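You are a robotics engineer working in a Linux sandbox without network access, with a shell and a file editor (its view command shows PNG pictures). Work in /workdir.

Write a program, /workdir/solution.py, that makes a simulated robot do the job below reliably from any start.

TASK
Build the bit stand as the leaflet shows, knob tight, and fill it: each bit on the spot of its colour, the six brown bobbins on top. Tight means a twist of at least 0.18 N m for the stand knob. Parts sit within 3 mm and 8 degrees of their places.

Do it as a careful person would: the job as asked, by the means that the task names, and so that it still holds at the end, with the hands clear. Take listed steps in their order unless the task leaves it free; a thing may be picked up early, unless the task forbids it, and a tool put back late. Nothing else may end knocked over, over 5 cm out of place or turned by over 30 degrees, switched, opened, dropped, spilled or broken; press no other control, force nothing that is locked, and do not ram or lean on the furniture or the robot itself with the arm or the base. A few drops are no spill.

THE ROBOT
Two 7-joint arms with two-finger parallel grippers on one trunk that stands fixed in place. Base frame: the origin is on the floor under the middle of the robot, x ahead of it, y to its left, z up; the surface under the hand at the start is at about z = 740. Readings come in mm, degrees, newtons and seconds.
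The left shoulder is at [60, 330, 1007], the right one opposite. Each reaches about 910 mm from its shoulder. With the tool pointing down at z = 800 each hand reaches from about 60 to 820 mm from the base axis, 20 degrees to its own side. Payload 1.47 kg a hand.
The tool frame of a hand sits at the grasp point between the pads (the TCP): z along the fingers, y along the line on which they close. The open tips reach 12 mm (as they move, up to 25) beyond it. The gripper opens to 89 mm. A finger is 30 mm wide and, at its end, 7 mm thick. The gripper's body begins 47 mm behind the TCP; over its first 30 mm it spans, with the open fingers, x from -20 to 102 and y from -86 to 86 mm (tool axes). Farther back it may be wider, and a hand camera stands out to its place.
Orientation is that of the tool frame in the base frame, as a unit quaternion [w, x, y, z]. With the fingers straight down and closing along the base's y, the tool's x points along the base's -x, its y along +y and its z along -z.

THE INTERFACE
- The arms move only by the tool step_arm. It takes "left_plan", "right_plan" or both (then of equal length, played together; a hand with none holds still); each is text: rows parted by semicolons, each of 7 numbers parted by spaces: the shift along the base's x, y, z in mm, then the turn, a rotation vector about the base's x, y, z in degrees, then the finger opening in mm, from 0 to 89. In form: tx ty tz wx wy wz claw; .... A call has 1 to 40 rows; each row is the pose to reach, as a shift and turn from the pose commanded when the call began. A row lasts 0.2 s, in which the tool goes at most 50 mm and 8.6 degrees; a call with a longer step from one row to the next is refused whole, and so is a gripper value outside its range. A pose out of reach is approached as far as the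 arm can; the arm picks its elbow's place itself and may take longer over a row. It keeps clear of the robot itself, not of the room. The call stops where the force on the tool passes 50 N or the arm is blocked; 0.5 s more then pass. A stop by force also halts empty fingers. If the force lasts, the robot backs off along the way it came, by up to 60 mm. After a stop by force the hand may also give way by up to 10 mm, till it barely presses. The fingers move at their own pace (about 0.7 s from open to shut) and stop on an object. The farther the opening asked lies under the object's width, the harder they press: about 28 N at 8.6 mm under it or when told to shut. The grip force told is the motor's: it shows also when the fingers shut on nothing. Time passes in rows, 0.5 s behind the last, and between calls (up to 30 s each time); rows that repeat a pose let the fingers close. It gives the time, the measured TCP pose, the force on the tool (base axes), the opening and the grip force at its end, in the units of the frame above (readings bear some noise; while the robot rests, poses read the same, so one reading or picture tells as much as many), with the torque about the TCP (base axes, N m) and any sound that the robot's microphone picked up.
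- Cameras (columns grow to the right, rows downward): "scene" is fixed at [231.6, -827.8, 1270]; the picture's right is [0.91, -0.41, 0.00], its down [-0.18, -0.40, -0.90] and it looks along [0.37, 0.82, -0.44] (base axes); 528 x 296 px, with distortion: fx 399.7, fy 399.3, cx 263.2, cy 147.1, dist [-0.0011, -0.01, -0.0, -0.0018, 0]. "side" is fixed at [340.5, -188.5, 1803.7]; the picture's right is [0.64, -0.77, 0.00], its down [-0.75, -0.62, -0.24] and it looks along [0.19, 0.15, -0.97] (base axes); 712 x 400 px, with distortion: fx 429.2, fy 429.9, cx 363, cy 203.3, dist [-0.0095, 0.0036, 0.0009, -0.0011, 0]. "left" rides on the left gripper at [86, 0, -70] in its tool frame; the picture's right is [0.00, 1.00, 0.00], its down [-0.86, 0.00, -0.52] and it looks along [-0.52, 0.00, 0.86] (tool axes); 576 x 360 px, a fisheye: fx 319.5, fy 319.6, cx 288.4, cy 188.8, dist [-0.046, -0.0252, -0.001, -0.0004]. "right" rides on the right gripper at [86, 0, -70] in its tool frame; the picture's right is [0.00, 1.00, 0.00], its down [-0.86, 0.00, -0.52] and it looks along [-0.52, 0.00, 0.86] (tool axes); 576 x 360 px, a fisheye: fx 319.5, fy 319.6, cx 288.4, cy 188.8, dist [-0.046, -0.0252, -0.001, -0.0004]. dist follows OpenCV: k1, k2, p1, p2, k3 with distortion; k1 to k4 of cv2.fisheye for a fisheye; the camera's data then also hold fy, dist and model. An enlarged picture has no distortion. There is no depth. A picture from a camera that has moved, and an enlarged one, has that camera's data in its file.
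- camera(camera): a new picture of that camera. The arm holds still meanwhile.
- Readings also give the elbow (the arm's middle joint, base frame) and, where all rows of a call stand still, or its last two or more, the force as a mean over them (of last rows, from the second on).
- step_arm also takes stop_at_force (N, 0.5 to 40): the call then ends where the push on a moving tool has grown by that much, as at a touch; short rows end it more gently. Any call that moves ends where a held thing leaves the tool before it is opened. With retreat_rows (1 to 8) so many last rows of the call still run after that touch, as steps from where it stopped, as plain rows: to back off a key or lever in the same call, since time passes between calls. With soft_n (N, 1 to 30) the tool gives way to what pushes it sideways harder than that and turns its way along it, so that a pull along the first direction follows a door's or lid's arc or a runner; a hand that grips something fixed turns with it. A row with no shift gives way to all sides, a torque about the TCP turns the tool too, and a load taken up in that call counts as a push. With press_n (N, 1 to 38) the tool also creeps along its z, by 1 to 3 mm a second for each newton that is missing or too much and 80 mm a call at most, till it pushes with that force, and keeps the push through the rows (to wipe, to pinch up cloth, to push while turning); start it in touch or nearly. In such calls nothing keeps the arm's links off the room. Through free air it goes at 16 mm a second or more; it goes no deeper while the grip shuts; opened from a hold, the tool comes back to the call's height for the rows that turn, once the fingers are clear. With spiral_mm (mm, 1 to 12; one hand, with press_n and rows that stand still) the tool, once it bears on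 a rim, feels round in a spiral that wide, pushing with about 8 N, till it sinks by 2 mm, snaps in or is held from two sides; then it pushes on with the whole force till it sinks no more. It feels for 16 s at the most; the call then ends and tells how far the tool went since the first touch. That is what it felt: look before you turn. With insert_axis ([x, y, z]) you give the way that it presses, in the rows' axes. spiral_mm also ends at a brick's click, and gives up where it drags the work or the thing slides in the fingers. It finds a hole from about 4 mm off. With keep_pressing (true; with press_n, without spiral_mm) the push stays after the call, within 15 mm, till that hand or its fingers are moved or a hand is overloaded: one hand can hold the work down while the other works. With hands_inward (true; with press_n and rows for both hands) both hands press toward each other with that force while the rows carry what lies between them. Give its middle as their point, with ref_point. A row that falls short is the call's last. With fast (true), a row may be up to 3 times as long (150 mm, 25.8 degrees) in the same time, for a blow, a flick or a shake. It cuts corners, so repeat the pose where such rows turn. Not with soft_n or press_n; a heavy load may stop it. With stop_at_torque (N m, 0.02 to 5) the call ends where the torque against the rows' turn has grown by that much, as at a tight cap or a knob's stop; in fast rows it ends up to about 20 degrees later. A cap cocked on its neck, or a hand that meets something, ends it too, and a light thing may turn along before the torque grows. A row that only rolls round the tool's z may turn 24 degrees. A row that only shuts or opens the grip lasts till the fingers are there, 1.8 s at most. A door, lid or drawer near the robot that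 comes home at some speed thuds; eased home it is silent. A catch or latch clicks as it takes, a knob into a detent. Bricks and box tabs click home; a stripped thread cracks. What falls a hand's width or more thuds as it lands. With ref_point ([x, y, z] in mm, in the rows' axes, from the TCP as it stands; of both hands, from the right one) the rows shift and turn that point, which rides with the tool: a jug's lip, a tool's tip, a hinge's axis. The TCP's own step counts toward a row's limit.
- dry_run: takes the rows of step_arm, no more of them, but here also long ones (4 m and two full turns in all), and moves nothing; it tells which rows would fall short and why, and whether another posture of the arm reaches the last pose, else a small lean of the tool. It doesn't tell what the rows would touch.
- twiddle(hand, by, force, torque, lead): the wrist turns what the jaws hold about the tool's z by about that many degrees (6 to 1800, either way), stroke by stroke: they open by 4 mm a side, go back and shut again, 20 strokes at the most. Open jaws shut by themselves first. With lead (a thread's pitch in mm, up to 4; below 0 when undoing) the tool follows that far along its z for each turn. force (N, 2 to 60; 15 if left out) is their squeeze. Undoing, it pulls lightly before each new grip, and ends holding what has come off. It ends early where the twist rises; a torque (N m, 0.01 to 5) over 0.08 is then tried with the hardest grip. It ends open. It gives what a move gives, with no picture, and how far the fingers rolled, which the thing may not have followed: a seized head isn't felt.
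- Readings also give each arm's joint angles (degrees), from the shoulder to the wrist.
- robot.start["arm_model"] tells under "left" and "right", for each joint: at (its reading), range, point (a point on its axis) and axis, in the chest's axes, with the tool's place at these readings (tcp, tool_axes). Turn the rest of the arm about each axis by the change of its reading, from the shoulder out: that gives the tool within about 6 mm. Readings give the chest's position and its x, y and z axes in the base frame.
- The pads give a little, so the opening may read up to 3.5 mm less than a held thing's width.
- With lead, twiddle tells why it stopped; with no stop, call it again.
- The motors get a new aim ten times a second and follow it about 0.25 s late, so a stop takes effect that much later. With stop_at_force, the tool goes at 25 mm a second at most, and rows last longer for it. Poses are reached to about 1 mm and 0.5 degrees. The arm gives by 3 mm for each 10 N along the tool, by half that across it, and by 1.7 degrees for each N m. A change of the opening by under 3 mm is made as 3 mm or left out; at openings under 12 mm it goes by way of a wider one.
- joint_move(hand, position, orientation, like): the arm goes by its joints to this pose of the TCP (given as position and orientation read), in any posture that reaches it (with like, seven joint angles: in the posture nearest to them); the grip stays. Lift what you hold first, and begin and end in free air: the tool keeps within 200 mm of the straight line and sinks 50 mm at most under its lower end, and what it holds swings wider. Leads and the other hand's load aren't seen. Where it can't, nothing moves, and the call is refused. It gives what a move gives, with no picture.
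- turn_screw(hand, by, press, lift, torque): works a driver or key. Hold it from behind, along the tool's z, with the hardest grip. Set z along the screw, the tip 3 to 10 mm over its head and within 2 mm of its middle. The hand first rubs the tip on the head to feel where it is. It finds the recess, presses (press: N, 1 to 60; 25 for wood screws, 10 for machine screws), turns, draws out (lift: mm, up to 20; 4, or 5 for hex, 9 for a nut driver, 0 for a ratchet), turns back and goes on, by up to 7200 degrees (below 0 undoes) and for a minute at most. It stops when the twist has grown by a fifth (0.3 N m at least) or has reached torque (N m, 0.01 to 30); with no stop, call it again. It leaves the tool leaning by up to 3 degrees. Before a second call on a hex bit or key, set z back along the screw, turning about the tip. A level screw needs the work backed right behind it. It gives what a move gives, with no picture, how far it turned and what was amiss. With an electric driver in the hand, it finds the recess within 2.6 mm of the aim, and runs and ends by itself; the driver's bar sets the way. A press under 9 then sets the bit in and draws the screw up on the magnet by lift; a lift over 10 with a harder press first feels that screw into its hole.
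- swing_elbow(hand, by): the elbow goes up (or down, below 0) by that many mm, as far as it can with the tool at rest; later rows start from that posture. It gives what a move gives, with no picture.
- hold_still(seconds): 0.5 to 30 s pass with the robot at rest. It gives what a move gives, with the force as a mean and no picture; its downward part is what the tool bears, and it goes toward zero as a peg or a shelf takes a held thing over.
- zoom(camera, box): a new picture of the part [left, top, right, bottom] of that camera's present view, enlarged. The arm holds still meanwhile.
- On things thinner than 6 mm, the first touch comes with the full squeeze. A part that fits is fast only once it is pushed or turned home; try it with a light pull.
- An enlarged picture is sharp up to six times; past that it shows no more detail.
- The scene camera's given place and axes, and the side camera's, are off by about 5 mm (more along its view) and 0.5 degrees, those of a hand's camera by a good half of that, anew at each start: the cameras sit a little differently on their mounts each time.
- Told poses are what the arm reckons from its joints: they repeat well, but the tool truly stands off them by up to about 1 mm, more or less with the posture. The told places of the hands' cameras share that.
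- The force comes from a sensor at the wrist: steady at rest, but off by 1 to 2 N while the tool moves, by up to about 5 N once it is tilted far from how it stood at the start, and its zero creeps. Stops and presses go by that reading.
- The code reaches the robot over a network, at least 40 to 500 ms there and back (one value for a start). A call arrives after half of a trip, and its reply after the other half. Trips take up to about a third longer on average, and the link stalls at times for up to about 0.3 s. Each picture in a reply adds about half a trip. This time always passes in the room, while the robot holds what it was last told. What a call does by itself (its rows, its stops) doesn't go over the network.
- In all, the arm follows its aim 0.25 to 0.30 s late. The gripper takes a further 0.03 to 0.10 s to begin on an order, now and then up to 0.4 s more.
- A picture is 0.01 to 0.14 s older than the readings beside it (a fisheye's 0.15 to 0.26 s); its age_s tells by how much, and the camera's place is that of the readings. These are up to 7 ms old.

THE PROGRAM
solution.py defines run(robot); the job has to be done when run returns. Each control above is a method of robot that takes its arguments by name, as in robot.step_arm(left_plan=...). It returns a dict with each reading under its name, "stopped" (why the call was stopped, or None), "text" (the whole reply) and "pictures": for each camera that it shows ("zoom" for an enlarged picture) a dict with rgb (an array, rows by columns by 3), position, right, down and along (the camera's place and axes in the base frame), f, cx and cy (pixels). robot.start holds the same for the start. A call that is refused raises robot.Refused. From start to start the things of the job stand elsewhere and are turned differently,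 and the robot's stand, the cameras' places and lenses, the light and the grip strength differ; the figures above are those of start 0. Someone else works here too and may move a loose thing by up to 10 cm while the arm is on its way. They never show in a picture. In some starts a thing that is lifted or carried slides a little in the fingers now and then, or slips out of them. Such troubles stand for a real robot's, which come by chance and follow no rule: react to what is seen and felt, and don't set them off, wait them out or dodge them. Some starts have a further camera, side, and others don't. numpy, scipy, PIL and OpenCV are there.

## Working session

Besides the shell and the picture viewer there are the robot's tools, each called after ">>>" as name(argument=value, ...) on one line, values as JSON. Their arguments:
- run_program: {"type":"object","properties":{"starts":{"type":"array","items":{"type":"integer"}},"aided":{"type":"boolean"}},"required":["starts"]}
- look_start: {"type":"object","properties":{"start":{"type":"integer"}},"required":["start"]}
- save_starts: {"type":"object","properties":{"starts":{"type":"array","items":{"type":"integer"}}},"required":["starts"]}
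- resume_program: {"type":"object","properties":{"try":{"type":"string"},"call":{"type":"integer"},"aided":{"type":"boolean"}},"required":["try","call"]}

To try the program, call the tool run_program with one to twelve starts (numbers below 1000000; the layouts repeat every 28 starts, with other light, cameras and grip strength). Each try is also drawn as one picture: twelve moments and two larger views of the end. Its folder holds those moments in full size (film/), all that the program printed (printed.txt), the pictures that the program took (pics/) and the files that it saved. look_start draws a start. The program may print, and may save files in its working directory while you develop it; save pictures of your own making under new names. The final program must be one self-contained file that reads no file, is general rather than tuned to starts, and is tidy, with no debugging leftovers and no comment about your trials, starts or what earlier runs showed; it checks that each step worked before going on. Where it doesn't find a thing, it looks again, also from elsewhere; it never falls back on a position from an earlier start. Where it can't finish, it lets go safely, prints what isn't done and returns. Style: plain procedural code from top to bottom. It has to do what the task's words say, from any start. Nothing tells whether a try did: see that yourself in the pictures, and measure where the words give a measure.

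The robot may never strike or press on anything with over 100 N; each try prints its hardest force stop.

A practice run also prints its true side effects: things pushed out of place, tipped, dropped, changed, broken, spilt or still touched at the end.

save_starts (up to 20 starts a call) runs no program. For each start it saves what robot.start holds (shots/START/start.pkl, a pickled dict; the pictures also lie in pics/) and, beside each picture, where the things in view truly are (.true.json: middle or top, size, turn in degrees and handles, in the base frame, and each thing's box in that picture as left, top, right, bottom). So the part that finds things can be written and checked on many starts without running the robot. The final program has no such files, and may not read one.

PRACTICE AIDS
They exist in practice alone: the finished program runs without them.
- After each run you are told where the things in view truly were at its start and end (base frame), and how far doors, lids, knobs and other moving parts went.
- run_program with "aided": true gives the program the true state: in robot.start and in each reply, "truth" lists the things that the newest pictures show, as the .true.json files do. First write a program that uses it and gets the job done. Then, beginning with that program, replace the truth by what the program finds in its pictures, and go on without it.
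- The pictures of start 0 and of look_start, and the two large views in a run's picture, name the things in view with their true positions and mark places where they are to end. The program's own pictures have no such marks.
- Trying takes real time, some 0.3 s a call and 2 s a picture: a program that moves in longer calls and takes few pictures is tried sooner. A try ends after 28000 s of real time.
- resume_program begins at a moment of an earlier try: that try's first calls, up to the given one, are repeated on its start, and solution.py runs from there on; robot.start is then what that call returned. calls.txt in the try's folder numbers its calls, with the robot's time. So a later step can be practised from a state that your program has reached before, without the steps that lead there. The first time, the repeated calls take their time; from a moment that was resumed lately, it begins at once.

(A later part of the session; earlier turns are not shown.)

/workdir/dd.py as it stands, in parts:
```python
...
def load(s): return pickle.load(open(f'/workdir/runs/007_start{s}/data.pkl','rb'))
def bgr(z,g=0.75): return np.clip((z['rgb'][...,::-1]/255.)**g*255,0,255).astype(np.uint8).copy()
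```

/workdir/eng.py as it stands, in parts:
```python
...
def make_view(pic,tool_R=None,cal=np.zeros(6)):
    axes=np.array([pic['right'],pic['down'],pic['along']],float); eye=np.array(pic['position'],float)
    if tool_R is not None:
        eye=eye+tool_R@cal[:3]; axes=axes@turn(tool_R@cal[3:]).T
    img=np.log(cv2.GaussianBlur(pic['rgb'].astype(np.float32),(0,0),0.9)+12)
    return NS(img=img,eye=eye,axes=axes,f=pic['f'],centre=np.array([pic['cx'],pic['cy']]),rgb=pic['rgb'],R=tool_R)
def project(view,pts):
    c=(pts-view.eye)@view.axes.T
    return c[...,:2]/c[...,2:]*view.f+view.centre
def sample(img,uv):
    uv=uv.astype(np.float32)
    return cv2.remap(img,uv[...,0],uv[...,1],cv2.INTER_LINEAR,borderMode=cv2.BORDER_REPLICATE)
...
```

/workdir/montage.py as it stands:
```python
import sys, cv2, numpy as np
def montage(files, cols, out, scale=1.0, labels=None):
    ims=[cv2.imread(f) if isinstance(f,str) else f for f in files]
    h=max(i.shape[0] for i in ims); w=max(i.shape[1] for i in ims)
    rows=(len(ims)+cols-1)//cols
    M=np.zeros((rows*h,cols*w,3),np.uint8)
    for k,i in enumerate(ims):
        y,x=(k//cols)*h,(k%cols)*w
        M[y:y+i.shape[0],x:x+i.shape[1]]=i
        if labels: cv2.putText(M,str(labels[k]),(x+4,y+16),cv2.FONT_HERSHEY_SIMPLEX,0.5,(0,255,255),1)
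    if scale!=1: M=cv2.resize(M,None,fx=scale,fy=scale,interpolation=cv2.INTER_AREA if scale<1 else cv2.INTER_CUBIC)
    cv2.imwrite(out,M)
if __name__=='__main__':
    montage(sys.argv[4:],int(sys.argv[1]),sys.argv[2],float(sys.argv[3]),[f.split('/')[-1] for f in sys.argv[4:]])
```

```bash
cd /workdir && cat eng.py && cat dd.py && cat t_base.py && cat t_prof.py && cat solution.py
```

```text
import numpy as np, cv2
from types import SimpleNamespace as NS
from scipy.spatial.transform import Rotation
cv2.setNumThreads(1)
UP=np.array([0.,0,1])
def unit(v):
    v=np.asarray(v,float); return v/np.linalg.norm(v,axis=-1,keepdims=True)
def turn(rad): return Rotation.from_rotvec(rad).as_matrix()
def spin(deg): return turn([0,0,np.radians(deg)])
def frame(z,x=(1,0.1234,0.0567)):
    z=unit(z); x=unit(np.asarray(x,float)-z*np.dot(x,z)); return np.array([x,np.cross(z,x),z]).T
def make_view(pic,tool_R=None,cal=np.zeros(6)):
    axes=np.array([pic['right'],pic['down'],pic['along']],float); eye=np.array(pic['position'],float)
    if tool_R is not None:
        eye=eye+tool_R@cal[:3]; axes=axes@turn(tool_R@cal[3:]).T
    img=np.log(cv2.GaussianBlur(pic['rgb'].astype(np.float32),(0,0),0.9)+12)
    return NS(img=img,eye=eye,axes=axes,f=pic['f'],centre=np.array([pic['cx'],pic['cy']]),rgb=pic['rgb'],R=tool_R)
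def project(view,pts):
    c=(pts-view.eye)@view.axes.T
    return c[...,:2]/c[...,2:]*view.f+view.centre
def sample(img,uv):
    uv=uv.astype(np.float32)
    return cv2.remap(img,uv[...,0],uv[...,1],cv2.INTER_LINEAR,borderMode=cv2.BORDER_REPLICATE)
def ring(r,z,at=(0,0),n=32):
    a=np.arange(n)*2*np.pi/n
    return np.c_[at[0]+r*np.cos(a),at[1]+r*np.sin(a),np.full(n,float(z))]
def solid(profile,at=(0,0),n=32): return np.vstack([ring(r,z,at,n) for z,r in profile])
def outline(view,shape,p,R,step=2.5):
    "shape: list of (points, rank); a part hides the outline of those parts whose rank is not above its own"
    parts=[]
    for pts,rank in shape:
        X=pts@R.T+p; uv=project(view,X)
        k=cv2.convexHull(uv.astype(np.float32),returnPoints=False)[:,0]; k=np.append(k,k[0])
        X,uv=X[k],uv[k]; d=np.diff(uv,axis=0); length=np.linalg.norm(d,axis=1)+1e-9
        parts.append((X,uv,np.c_[d[:,1],-d[:,0]]/length[:,None],length,rank))
    Xs,Ns,ids=[],[],[]
    for i,(X,uv,normal,length,rank) in enumerate(parts):
        ends=np.cumsum(length); s=np.arange(step/2,ends[-1],step); k=np.searchsorted(ends,s)
        t=((ends[k]-s)/length[k])[:,None]; P=X[k]*t+X[k+1]*(1-t); q=uv[k]*t+uv[k+1]*(1-t)
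        keep=(q>3).all(1)&(q<np.array(view.img.shape[1::-1])-4).all(1)
        for j,(_,uv2,normal2,_,rank2) in enumerate(parts):
            if j!=i and rank2>=rank and rank2>0 and (uv2.min(0)<uv.max(0)).all() and (uv2.max(0)>uv.min(0)).all():
                keep&=(q@normal2.T-(uv2[:-1]*normal2).sum(1)).max(1)>1.5
        Xs.append(P[keep]); Ns.append(normal[k][keep]); ids.append(np.full(keep.sum(),i))
    return np.vstack(Xs),np.vstack(Ns),np.concatenate(ids)
def edge_profiles(view,X,N,reach):
    "strength (0..1) of an edge along the outline, at each half pixel across it"
    uv=project(view,X); offs=np.arange(-reach-1,reach+1.01,0.5); T=N[:,::-1]*[1,-1]
    line=uv[:,None]+offs[None,:,None]*N[:,None]
    a,b,c=(sample(view.img,line+k*T[:,None]) for k in (-1.5,0,1.5))
    m=(a+b+c)/3
    across=np.linalg.norm(m[:,4:]-m[:,:-4],axis=2)/2
    along=np.linalg.norm(c-a,axis=2)[:,2:-2]/3
    g=np.maximum(across-0.7*along,0)
    return g/(g+0.04)
def shifts(view,X,N,pivot):
    "pixels that each outline point moves along its normal for a unit shift and turn"
    c=(X-view.eye)@view.axes.T
    g=np.c_[N,-(N*c[:,:2]).sum(1)/c[:,2]]*(view.f/c[:,2:])@view.axes
    return np.c_[g,np.cross(X-pivot,g)]
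def lookup(E,off):
    mid=(E.shape[1]-1)/2
    k=np.clip(np.rint(off*2+mid).astype(np.int32),0,E.shape[1]-1)
    return E.ravel()[k+np.arange(len(E))*E.shape[1]]
def peaks(E,off,window=1.5):
    mid=(E.shape[1]-1)/2; x=(np.arange(E.shape[1])-mid)/2
    k=np.clip((E*np.exp(-0.5*((x-off[:,None])/window)**2)).argmax(1),2,E.shape[1]-3); i=np.arange(len(E))
    for _ in range(2): k=np.clip(k+(E[i,k+1]>E[i,k])-1*(E[i,k-1]>np.maximum(E[i,k],E[i,k+1])),2,E.shape[1]-3)
    a,b,c=E[i,k-2],E[i,k],E[i,k+2]
    return x[k]+np.clip(0.5*(a-c)/np.minimum(a-2*b+c,-1e-4),-0.5,0.5),b
def fit(views,shape,p,R,freedom,rounds=(1,0.3,0.1),rng=np.random.default_rng(0),step=2.5):
    "freedom: rows of twists (mm, rad), each one standard deviation"
    B=np.array(freedom,float); total=np.zeros(len(B))
    for scale in rounds:
        cs=[outline(v,shape,p,R,step) for v in views]
        Js=[shifts(v,X,N,p)@B.T for v,(X,N,_) in zip(views,cs)]
        J=np.vstack(Js)
        if len(J)<20: return p,R,0.
        reach=int(np.clip(2.5*scale*np.linalg.norm(J,axis=1).max()+3,5,60))
        E=np.vstack([edge_profiles(v,X,N,reach) for v,(X,N,_) in zip(views,cs) if len(X)])
        d=np.zeros(len(B)); some=slice(None,None,max(1,len(J)//250))
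        spread=np.eye(len(B))*scale**2
        px=np.sqrt((J**2).sum(1).mean())*scale
        while px>0.7:
            S=cv2.GaussianBlur(E[some],(0,0),sigmaX=max(0.3*px,0.5)*2,sigmaY=0.01)
            D=np.vstack([d,rng.multivariate_normal(d,spread,500)])
            score=lookup(S,D@J[some].T).mean(1)-0.003*((D+total)**2).sum(1)
            top=D[np.argsort(-score)[:25]]; d=top[:5].mean(0)
            spread=0.6*np.cov(top.T).reshape(len(B),-1)+0.25*spread; px*=0.62
        for _ in range(3):
            at,s=peaks(E,J@d); w=s**2/(1+((at-J@d)/0.7)**2)
            d=np.linalg.solve(J.T@(w[:,None]*J)+np.eye(len(B)),J.T@(w*at)-total)
        total+=d; t=d@B; p=p+t[:3]; R=turn(t[3:])@R
    return p,R,float(lookup(E,J@d).mean())
def free(shift=(0,0,0),deg=(0,0,0),R=np.eye(3)):
    return [np.r_[R[:,i]*s,0,0,0] for i,s in enumerate(shift) if s]+[np.r_[0,0,0,R[:,i]*np.radians(a)] for i,a in enumerate(deg) if a]
def draw(view,shape,p,R,im=None,k=1,col=(0,255,0)):
    if im is None:
        im=np.clip((view.rgb[...,::-1]/255.)**0.7*255,0,255).astype(np.uint8); im=cv2.resize(im,None,fx=k,fy=k,interpolation=cv2.INTER_CUBIC)
    X,N,_=outline(view,shape,p,R,3)
    for u,v in (project(view,X)+0.5)*k-0.5: cv2.circle(im,(int(round(u)),int(round(v))),0 if k<3 else 1,col,-1)
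    return im
import pickle,numpy as np,cv2
from montage import montage
STARTS=[0,1,3,5,7,9,12,13]
def load(s): return pickle.load(open(f'/workdir/runs/007_start{s}/data.pkl','rb'))
def bgr(z,g=0.75): return np.clip((z['rgb'][...,::-1]/255.)**g*255,0,255).astype(np.uint8).copy()
from dd import *
from eng import *
from scipy.optimize import least_squares
import json,time
np.set_printoptions(precision=2,suppress=True,linewidth=200)
def base_shape(rr=66,spot=14.,h=12,ro=5,ri=2.7):
    sh=[]
    for k in range(10):
        a=np.radians(36*k); at=(rr*np.cos(a),rr*np.sin(a))
        sh+=[(ring(spot,0,at),0),(solid([(0,ro),(h-0.5,ro),(h,ro-0.5)],at),1),(ring(ri,h,at),2)]
    return sh
def calib(zs,c,yaw,fr=False):
    sh=base_shape(); obs=[]; P=ring(66,0,n=10)
    for z in zs:
        v=make_view(z)
        p,R,sc=fit([v],sh,c,spin(yaw),free((3,3,4),(0.5,0.5,1)))
        obs.append((v,z['pose'][1],project(v,P@R.T+p),p,R))
    def res(x):
        W=(P*(1+x[10]*fr))@spin(x[3]).T+x[:3]; out=[]
        for v,Rt,uv,_,_ in obs:
            w=NS(eye=v.eye+Rt@x[4:7],axes=v.axes@turn(Rt@np.radians(x[7:10])).T,f=v.f,centre=v.centre)
            out.append((project(w,W)-uv).ravel())
        return np.r_[np.concatenate(out),x[4:7]/3,x[7:10]/0.3]
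    r=least_squares(res,np.r_[c,yaw,np.zeros(7)])
    return r.x,np.sqrt((r.fun**2).mean()),obs
if __name__=='__main__':
  cals={}
  for s in STARTS:
    d=load(s); b=[t for t in d['truth'] if 'base' in t['name']][0]; c=np.array(b['centre']); c[2]=769
    for h,zs in (('right',d['cal'][:6]),('left',d['cal'][6:])):
        x,e,obs=calib(zs,c,b['yaw']+90,True); x2,e2,_=calib(zs,c,b['yaw']+90)
        print(s,h,'rr %.2f'%(66*(1+x[10])),'|',x2[:3]-c,'%.2f'%x2[3],x2[4:7],x2[7:10],'%.2f px'%e2)
        cals[s,h]=np.r_[x2[4:7],np.radians(x2[7:10])]
    if s in (0,13):
        for k,name in enumerate(('spot','sock','bore')):
            o=[]
            for v,Rt,uv,p,R in obs:
                X,N,ids=outline(v,base_shape(),p,R); E=edge_profiles(v,X,N,5); G=E/(1-E); m=ids%3==k
                o.append(G[m].mean(0))
            print(name,(np.mean(o,0)*100).round())
  pickle.dump(cals,open('tmp/cals.pkl','wb'))
from dd import *
from eng import *
np.set_printoptions(precision=2,suppress=True,linewidth=200)
cals=pickle.load(open('tmp/cals.pkl','rb'))
NAME={'barrel stone':'pink','bullet stone':'orange','ball stone':'blue','cup stone':'green','saucer stone':'grey','felt cone':'white','rubber point':'black','bristle wheel':'yellow','flap wheel':'red','buffing wheel':'purple','sanding bobbin':'brown'}
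HEAD={'pink':[(29.6,8),(42.6,8)],'orange':[(28,6.5),(39,6.5),(41.5,5.9),(44.5,4.2),(48,1.3)],'blue':[(36.2+8*np.sin(a),8*np.cos(a)) for a in np.radians(np.arange(-75,91,15))],
'green':[(29.5,5),(41.5,9.5)],'grey':[(32.5,11),(39.3,11),(41,3)],'white':[(28.2,7),(35.6,7),(48.2,1)],'black':[(27,6),(42,6),(47.2,3)],'yellow':[(33,10.8),(41,10.8)],'red':[(30.7,9.8),(42,9.8)],'purple':[(31.5,8.5),(33.6,11),(38.8,11),(41,8.5)],'brown':[(28.8,6.5),(41.8,6.5)]}
def bit_shape(c): return [(solid([(0,1.6),(HEAD[c][0][0],1.6)],n=16),1),(solid(HEAD[c]),2)]
def true_pose(t):
    a=np.radians(t['yaw']-90); tl=np.radians(t['tilt']); z=np.array([np.cos(a)*np.sin(tl),np.sin(a)*np.sin(tl),np.cos(tl)])
    return np.array(t['centre'])-z*t['size'][2]/2,frame(z)
def V(z,s): return make_view(z,z['pose'][1],cals[s,z['hand']])
if __name__=='__main__':
  err={};acc={c:[] for c in HEAD}
  for s in STARTS:
    d=load(s)
    for t,zs in d['close']:
        if t['name'] not in NAME or t['tilt']<60 or t['tilt']>100: continue
        c=NAME[t['name']]; vs=[V(z,s) for z in zs]; p0,R0=true_pose(t)
        p,R,sc=fit(vs,bit_shape(c),p0,R0,free((1.5,1.5,1.5))+free(deg=(2,2,0),R=R0))
        err.setdefault((s,zs[0]['hand']),[]).append(np.r_[(p+R[:,2]*30)-(p0+R0[:,2]*30),np.degrees(R[2,2]-R0[2,2]),sc])
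        if sc<0.45: continue
        for v in vs:
            z=R[:,2]; side=unit(np.cross(z,v.eye-p))
            if abs(unit(v.eye-p-35*z)@z)>0.15: continue
            g=p+np.arange(-3,51,0.1)[None,:,None]*z+np.arange(-13,13,0.1)[:,None,None]*side
            im=sample(v.img,project(v,g)); gr=np.hypot(*[np.linalg.norm(cv2.Sobel(im,-1,a,1-a),axis=2) for a in (0,1)])
            acc[c].append((np.exp(im),gr/(gr+0.15)))
  for k,e in err.items(): print(k,np.median(e,0),np.std(e,0),np.min(e,0)[-1])
  ims=[]
  for c in HEAD:
    a=np.mean([x[0] for x in acc[c]],0); g=np.mean([x[1] for x in acc[c]],0)
    im=np.clip(a[...,::-1]*0.8+(g[...,None]/g.max())**3*150,0,255).astype(np.uint8).copy()
    for x in range(0,51,2):
        for y in range(-12,13,2): cv2.circle(im,(30+x*10,130+y*10),1 if x%10==0 else 0,(0,255,255) if x%10==0 else (0,255,0),-1)
    ims.append(im); print(c,len(acc[c]),end='; ')
  montage(ims,3,'tmp/m.png',1.2)
import sys; sys.path.insert(0,'/workdir')
from lib0 import *
import pickle,os
def run(robot):
    init(robot); out=[]; fing=[]
    base=np.array([t for t in robot.start['truth'] if 'base' in t['name']][0]['centre']); base[2]=770
    jmove('right',*cam_pose(np.array([420,-520,1120.]),[420,-520,750],up=(-1,0,0)))
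    h='left'
    def shot(tag,size=220):
        z=zoom_at(h,base,size); z['pose']=pose(h); z['tag']=tag; z['J']=S.last[h+'_joint angles']; out.append(z)
    up=np.array([60,330,0])-base*[1,1,0]
    p,R=cam_pose(base+[0,0,280],base,up=up)
    jmove(h,p,R); shot('jm'); robot.hold_still(seconds=1); shot('held')
    for d in ([50,0,0],[0,0,0],[-50,0,0],[0,0,0],[0,50,0],[0,0,0],[0,-50,0],[0,0,0]):
        move(h,p+d,R); shot(f'step{d}')
        if any(d): robot.hold_still(seconds=0.6); shot('held')
    for d in ([50,0,0],[-50,0,0],[0,50,0],[0,-50,0]):
        jmove(h,*cam_pose(base+[0,0,280]+d,base,up=up)); shot(f'jm{d}'); robot.hold_still(seconds=0.6); shot('held')
    z=np.array(-up)/np.linalg.norm(up)*0.4+[0,0,-1]; R=frame(z,[0,0,1]); p=base-R[:,2]*220
    for a in (0,110,-110):
        if a==0: jmove(h,p,R)
        else: move(h,p,R); move(h,p,R@rv([0,0,a]),hold=1)
        shot(f'roll{a}',190)
    jmove(h,*cam_pose(np.array([430,150,960.]),[430,150,750],up=(-1,0,0)))
    for w in (89,50,24):
        move(h,claw=w,hold=4)
        for P,size in (([0,0,10],330 if w>60 else 220 if w>30 else 150),([0,w/2+5,10],110)):
            p,R=pose(h); z=zoom_at(h,p+R@P,size); z['pose']=pose(h); z['w']=S.last[h+'_grip_width']; fing.append(z)
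    pickle.dump((out,fing,base),open('data.pkl','wb'))
```

View /workdir/start0/pics/000_scene.png

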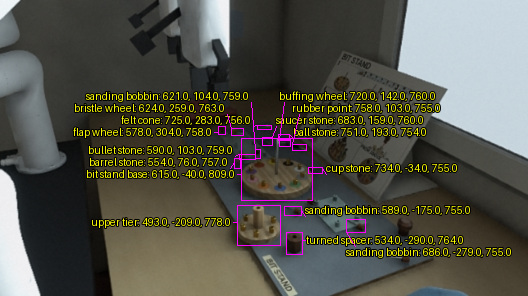

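View /workdir/start0/pics/000_side.png

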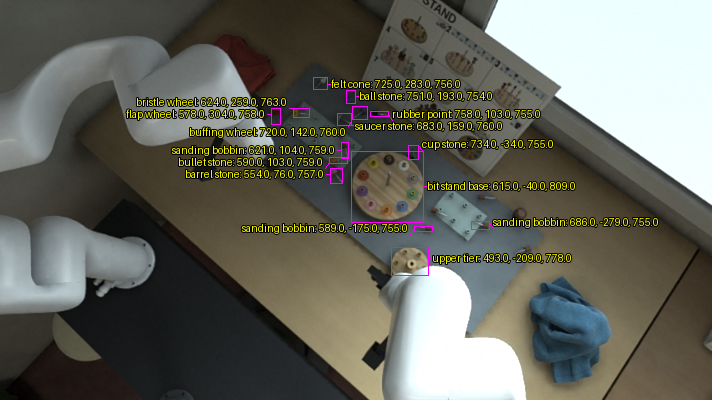

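```bash
cd /workdir && cat montage.py && cat > t_surv.py <<'EOF'
from dd import *
from eng import *
import sys
cals=pickle.load(open('tmp/cals.pkl','rb'))
def mosaic(s,k=1.6):
    d=load(s)
    xs=np.arange(860,380,-1/k); ys=np.arange(470,-480,-1/k)
    G=np.stack([*np.meshgrid(xs,ys,indexing='ij'),np.full((len(xs),len(ys)),753.)],-1)
    best=np.full(G.shape[:2],1e9); out=np.zeros(G.shape,np.uint8)
    for z in d['survey']:
        v=make_view(z,z['pose'][1],cals[s,z['hand']]); uv=project(v,G)
        im=sample(bgr(z,0.6),uv); e=np.abs(uv-288).max(-1); m=(e<best)&(e<286); out[m]=im[m]; best[m]=e[m]
    return out
if __name__=='__main__':
    ss=[int(a) for a in sys.argv[1:]]
    cv2.imwrite('tmp/m.png',np.vstack([mosaic(s) for s in ss]))
EOF
python t_surv.py 0 3
```

```text
import sys, cv2, numpy as np
def montage(files, cols, out, scale=1.0, labels=None):
    ims=[cv2.imread(f) if isinstance(f,str) else f for f in files]
    h=max(i.shape[0] for i in ims); w=max(i.shape[1] for i in ims)
    rows=(len(ims)+cols-1)//cols
    M=np.zeros((rows*h,cols*w,3),np.uint8)
    for k,i in enumerate(ims):
        y,x=(k//cols)*h,(k%cols)*w
        M[y:y+i.shape[0],x:x+i.shape[1]]=i
        if labels: cv2.putText(M,str(labels[k]),(x+4,y+16),cv2.FONT_HERSHEY_SIMPLEX,0.5,(0,255,255),1)
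    if scale!=1: M=cv2.resize(M,None,fx=scale,fy=scale,interpolation=cv2.INTER_AREA if scale<1 else cv2.INTER_CUBIC)
    cv2.imwrite(out,M)
if __name__=='__main__':
    montage(sys.argv[4:],int(sys.argv[1]),sys.argv[2],float(sys.argv[3]),[f.split('/')[-1] for f in sys.argv[4:]])
```

View /workdir/tmp/m.png

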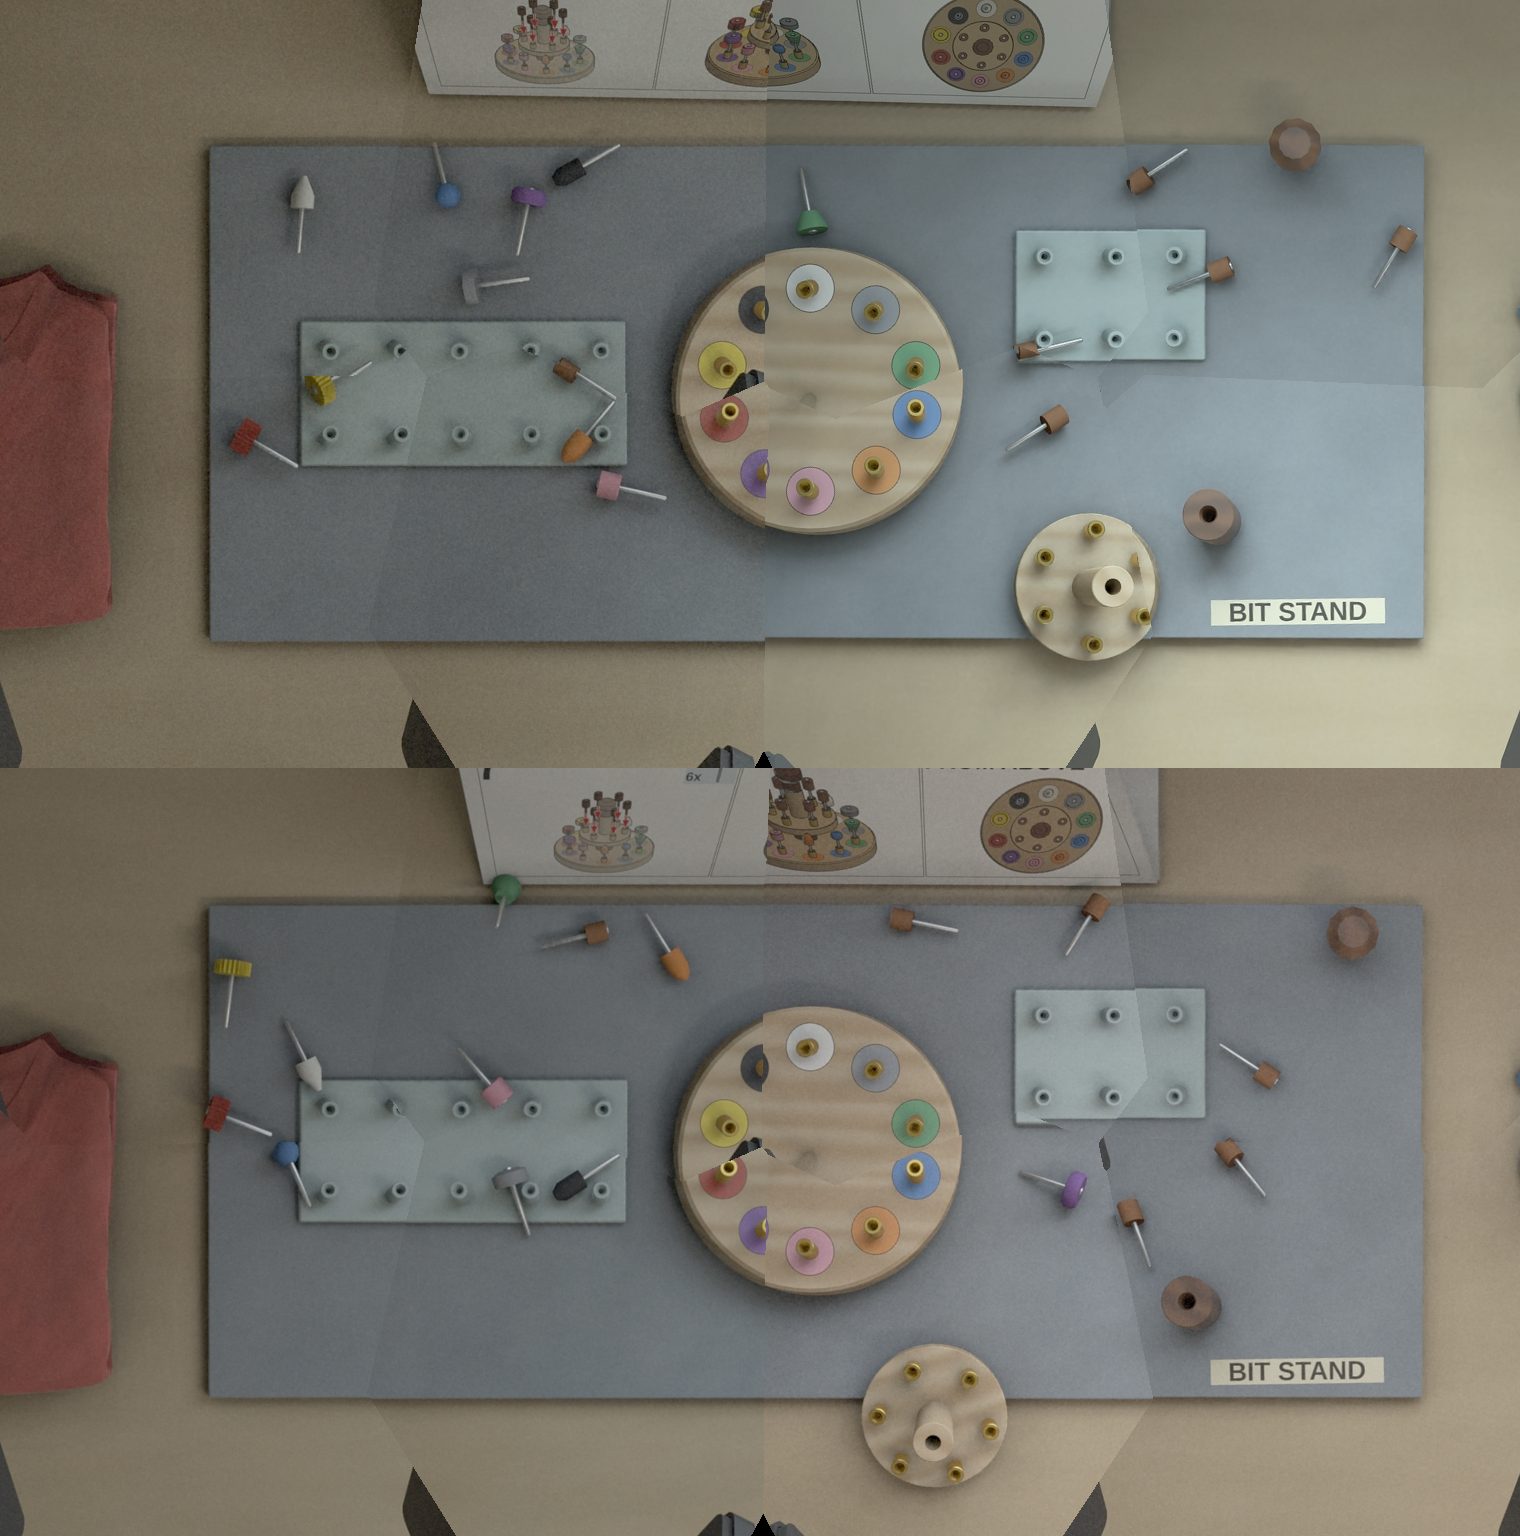

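```bash
cd /workdir && python - <<'EOF'
import pickle,json,glob,numpy as np
s=pickle.load(open('shots/0/start.pkl','rb'))
print(s['arm_model']['left']); print(s['arm_model']['right']['range'])
print({k:v for k,v in s['pictures']['left'].items() if k!='rgb'})
for st in (1,2,9,12):
    seen={}
    for f in glob.glob(f'shots/{st}/**/*.true.json',recursive=True):
        d=json.load(open(f))
        for t in (d if isinstance(d,list) else d['things']):
            if t.get('tilt',0)<30 : seen[t['name'],tuple(t['centre'])]=t
    for t in seen.values(): print(st,{k:v for k,v in t.items() if k!='box'})
EOF
tail -30 $(ls -t tmp/log_* | head -1) | cut -c1-220
```

```text
{'at': [40.23, -12.77, -13.54, 115.99, -3.06, 76.5, -152.26], 'range': [[-175.0, 175.0], [-116.0, 118.0], [-175.0, 175.0], [-3.0, 181.0], [-175.0, 175.0], [-95.0, 178.0], [-175.0, 175.0]], 'point': [[60.0, 330.0, 0.0], [60.0, 330.0, 0.0], [10.6, 371.8, 285.8], [56.5, 349.1, 297.0], [369.2, 189.4, 292.0], [369.2, 189.4, 292.0], [436.4, 154.1, 195.0]], 'axis': [[0.0, 0.0, -1.0], [0.6458, 0.7635, 0.0], [0.1687, -0.1427, -0.9753], [0.4535, 0.8898, -0.0517], [-0.8606, 0.4523, 0.2343], [0.4652, 0.8852, 0.0002], [0.0006, -0.0006, 1.0]], 'slides': [False, False, False, False, False, False, False], 'tcp': [436.3, 154.2, 45.2], 'tool_axes': [[-1.0, -0.0002, 0.0006], [-0.0002, 1.0, 0.0006], [-0.0006, 0.0006, -1.0]]}
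[[-175.0, 175.0], [-116.0, 118.0], [-175.0, 175.0], [-3.0, 181.0], [-175.0, 175.0], [-95.0, 178.0], [-175.0, 175.0]]
{'position': array([ 350.2,  154.1, 1122.3]), 'right': array([1.3e-03, 1.0e+00, 6.0e-04]), 'down': array([ 0.8559, -0.0014,  0.5171]), 'along': array([ 5.171e-01, -2.000e-04, -8.559e-01]), 'f': 319.5, 'cx': 288.4, 'cy': 188.8, 'fy': 319.6, 'dist': array([-0.046 , -0.0252, -0.001 , -0.0004]), 'model': 'fisheye', 'age_s': 0.176}
1 {'name': 'bit stand base', 'centre': [576.0, -32.0, 809.0], 'size': [180.0, 180.0, 120.0], 'yaw': -176.0, 'tilt': 0, 'foot_top_z': [749.0, 869.0]}
1 {'name': 'rubber point', 'centre': [572.0, 140.0, 776.0], 'size': [12.0, 12.0, 47.0], 'yaw': -89.0, 'tilt': 0, 'foot_top_z': [753.0, 800.0]}
1 {'name': 'turned spacer', 'centre': [493.0, -306.0, 764.0], 'size': [29.0, 30.0, 30.0], 'yaw': 130.0, 'tilt': 0, 'foot_top_z': [749.0, 779.0]}
1 {'name': 'upper tier', 'centre': [473.0, -208.0, 778.0], 'size': [90.0, 90.0, 58.0], 'yaw': 164.0, 'tilt': 0, 'foot_top_z': [749.0, 807.0]}
2 {'name': 'bit stand base', 'centre': [620.0, -40.0, 809.0], 'size': [180.0, 180.0, 120.0], 'yaw': -90.0, 'tilt': 0, 'foot_top_z': [749.0, 869.0]}
2 {'name': 'cup stone', 'centre': [592.0, 95.0, 774.0], 'size': [19.0, 19.0, 42.0], 'yaw': -90.0, 'tilt': 0, 'foot_top_z': [753.0, 795.0]}
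2 {'name': 'turned spacer', 'centre': [491.0, -310.0, 764.0], 'size': [29.0, 30.0, 30.0], 'yaw': -163.0, 'tilt': 0, 'foot_top_z': [749.0, 779.0]}
2 {'name': 'upper tier', 'centre': [520.0, -220.0, 778.0], 'size': [90.0, 90.0, 58.0], 'yaw': 107.0, 'tilt': 0, 'foot_top_z': [749.0, 807.0]}
9 {'name': 'bit stand base', 'centre': [574.0, 10.0, 809.0], 'size': [180.0, 180.0, 120.0], 'yaw': 7.0, 'tilt': 0, 'foot_top_z': [749.0, 869.0]}
9 {'name': 'bullet stone', 'centre': [592.0, 231.0, 777.0], 'size': [13.0, 13.0, 48.0], 'yaw': -90.0, 'tilt': 0, 'foot_top_z': [753.0, 801.0]}
9 {'name': 'turned spacer', 'centre': [539.0, -262.0, 764.0], 'size': [29.0, 30.0, 30.0], 'yaw': -42.0, 'tilt': 0, 'foot_top_z': [749.0, 779.0]}
9 {'name': 'upper tier', 'centre': [555.0, -160.0, 778.0], 'size': [90.0, 90.0, 58.0], 'yaw': -90.0, 'tilt': 0, 'foot_top_z': [749.0, 807.0]}
12 {'name': 'bit stand base', 'centre': [620.0, -40.0, 809.0], 'size': [180.0, 180.0, 120.0], 'yaw': -90.0, 'tilt': 0, 'foot_top_z': [749.0, 869.0]}
12 {'name': 'flap wheel', 'centre': [592.0, 224.0, 774.0], 'size': [19.0, 19.0, 42.0], 'yaw': -90.0, 'tilt': 0, 'foot_top_z': [753.0, 795.0]}
12 {'name': 'turned spacer', 'centre': [480.0, -294.0, 764.0], 'size': [29.0, 30.0, 30.0], 'yaw': 81.0, 'tilt': 0, 'foot_top_z': [749.0, 779.0]}
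12 {'name': 'upper tier', 'centre': [534.0, -216.0, 778.0], 'size': [90.0, 90.0, 58.0], 'yaw': 176.0, 'tilt': 0, 'foot_top_z': [749.0, 807.0]}
12 {'name': 'sanding bobbin', 'centre': [697.0, -426.0, 761.0], 'size': [13.0, 13.0, 42.0], 'yaw': -55.0, 'tilt': 1, 'foot_top_z': [740.0, 782.0]}
jmove left like [28. 22.  3. 99.  9. 37. -8.] 0.0 0.0 J [25.9, 22.1, 5.5, 98.5, 7.5, 37.3, -6.9] err [ 0.2 -0.5  0. ] [-0.   0.2  0. ] None real 1.6 sim 1.5
zoom left [178.  79. 398. 299.] 2.37 times; it has an f, cx and cy of its own 757.9 289.0 287.3 [-0.18 -0.   -0.98] (576, 576, 3) real 1.1
zoom left [178.  79. 398. 299.] 2.37 times; it has an f, cx and cy of its own 757.9 289.0 287.3 [-0.18 -0.   -0.98] (576, 576, 3) real 1.0
jmove left like [ 47.  10. -14. 127. -28.   4.  26.] 0.0 0.0 J [45.7, 10.1, -13.2, 126.7, -29.9, 4.2, 27.0] err [-0.   0.9 -0.5] [-0.  -0.1  0.1] None real 1.9 sim 3.1
zoom left [179.  78. 399. 298.] 2.37 times; it has an f, cx and cy of its own 757.5 286.1 290.1 [ 0.18  0.   -0.98] (576, 576, 3) real 1.2
zoom left [179.  78. 399. 298.] 2.37 times; it has an f, cx and cy of its own 757.5 286.1 290.1 [ 0.18  0.   -0.98] (576, 576, 3) real 1.0
jmove left like [ 19.  12.  14. 122.  29.  11. -27.] 0.0 0.0 J [16.9, 11.7, 15.5, 122.4, 27.4, 10.8, -25.1] err [ 0.3  0.2 -0.2] [ 0.2 -0.1  0.1] None real 2.1 sim 3.6
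zoom left [180.  79. 400. 299.] 2.37 times; it has an f, cx and cy of its own 757.0 283.2 287.3 [ 0.   -0.17 -0.99] (576, 576, 3) real 1.1
zoom left [180.  79. 400. 299.] 2.37 times; it has an f, cx and cy of its own 757.0 283.2 287.3 [ 0.   -0.17 -0.99] (576, 576, 3) real 1.2
jmove left like [ 43.  20.  -5. 104. -15.  32.  13.] 0.0 0.0 J [40.7, 19.6, -3.2, 103.7, -15.3, 32.5, 13.5] err [ 0.5 -0.4  0. ] [-0.2  0.1 -0.1] None real 1.7 sim 3.3
zoom left [178.  79. 398. 299.] 2.37 times; it has an f, cx and cy of its own 757.9 289.0 287.3 [-0.    0.17 -0.98] (576, 576, 3) real 1.1
zoom left [178.  79. 398. 299.] 2.37 times; it has an f, cx and cy of its own 757.9 289.0 287.3 [-0.    0.17 -0.98] (576, 576, 3) real 1.1
jmove left like [ 34.   8.  -0. 114.   0.  36.  -0.] 0.0 0.0 J [33.1, 7.6, 0.6, 114.5, -0.1, 36.0, -0.2] err [-0.2  0.2 -0.1] [-0.  -0.2 -0.3] None real 1.4 sim 2.7
zoom left [193.  13. 383. 203.] 2.55 times; it has an f, cx and cy of its own 813.4 289.1 535.7 [-0.13  0.09 -0.99] (576, 576, 3) real 1.1
move left 1 rows err [0.2 0.2 0.1] [0.2 0.3 0.3] stopped None w 88.8 F [-0.1, 0.2, 0.4] J [33.2, 7.9, 0.5, 113.7, -0.3, 37.0, 0.6] real 1.1 t 39.6 []
move left 15 rows err [-0.   0.1  0. ] [-0. -0.  0.] stopped None w 88.8 F [0.4, 0.4, 0.1] J [23.6, 7.8, 10.5, 114.2, -2.4, 36.3, -108.4] real 4.0 t 43.3 []
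zoom left [193.  12. 383. 202.] 2.54 times; it has an f, cx and cy of its own 811.9 289.2 538.4 [ 0.67  0.14 -0.73] (576, 576, 3) real 1.1
move left 14 rows err [ 0.4 -0.6 -0.2] [-0.3 -0.   0.1] stopped None w 88.8 F [0.3, 0.7, 0.0] J [30.9, 7.7, 2.9, 114.3, -0.5, 35.9, 0.5] real 3.4 t 46.9 []
move left 15 rows err [-0.4  0.3  0.1] [-0.1 -0.1 -0.2] stopped None w 88.8 F [-0.1, 0.4, -0.1] J [38.1, 7.6, -4.6, 114.4, 1.2, 36.1, 108.9] real 3.5 t 50.6 []
zoom left [193.  12. 383. 202.] 2.54 times; it has an f, cx and cy of its own 811.9 289.2 538.4 [ 0.13 -0.67 -0.73] (576, 576, 3) real 1.2
jmove left like [-11. -23.  46. 167. -17.   4.  53.] 0.0 0.0 J [-11.0, -23.6, 46.1, 167.0, -17.0, 4.1, 53.1] err [-0.2  0.4 -0. ] [ 0.  -0.2 -0.1] None real 2.6 sim 2.3
move left 5 rows err [ 0.2 -0.4  0.2] [-0.1  0.   0.1] stopped None w 88.8 F [0.2, 0.1, -0.1] J [-10.9, -23.6, 46.0, 166.9, -16.9, 4.2, 53.2] real 1.9 t 54.5 []
zoom left [123.  30. 453. 360.] 1.33 times; it has an f, cx and cy of its own 425.9 288.6 273.5 [ 0. -0. -1.] (576, 576, 3) real 1.0
zoom left [361. 217. 471. 327.] 3.62 times; it has an f, cx and cy of its own 1157.3 -269.1 -84.0 [ 0. -0. -1.] (576, 576, 3) real 1.0
move left 5 rows err [0. 0. 0.] [0. 0. 0.] stopped None w 49.9 F [0.2, -0.1, -0.2] J [-10.9, -23.6, 46.0, 166.9, -16.9, 4.2, 53.2] real 1.3 t 56.9 []
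zoom left [178. 140. 398. 360.] 2.18 times; it has an f, cx and cy of its own 696.9 289.1 120.0 [ 0. -0. -1.] (576, 576, 3) real 1.0
zoom left [314. 220. 424. 330.] 4.26 times; it has an f, cx and cy of its own 1360.0 -107.7 -133.9 [ 0. -0. -1.] (576, 576, 3) real 0.9
move left 5 rows err [0. 0. 0.] [0. 0. 0.] stopped None w 24.0 F [0.2, 0.2, 0.0] J [-10.9, -23.6, 46.0, 166.9, -16.9, 4.2, 53.2] real 1.7 t 59.3 []
zoom left [213. 202. 363. 352.] 3.31 times; it has an f, cx and cy of its own 1058.5 289.2 -43.7 [ 0. -0. -1.] (576, 576, 3) real 1.2
zoom left [280. 222. 390. 332.] 4.45 times; it has an f, cx and cy of its own 1421.5 50.9 -148.8 [ 0. -0. -1.] (576, 576, 3) real 1.0
```

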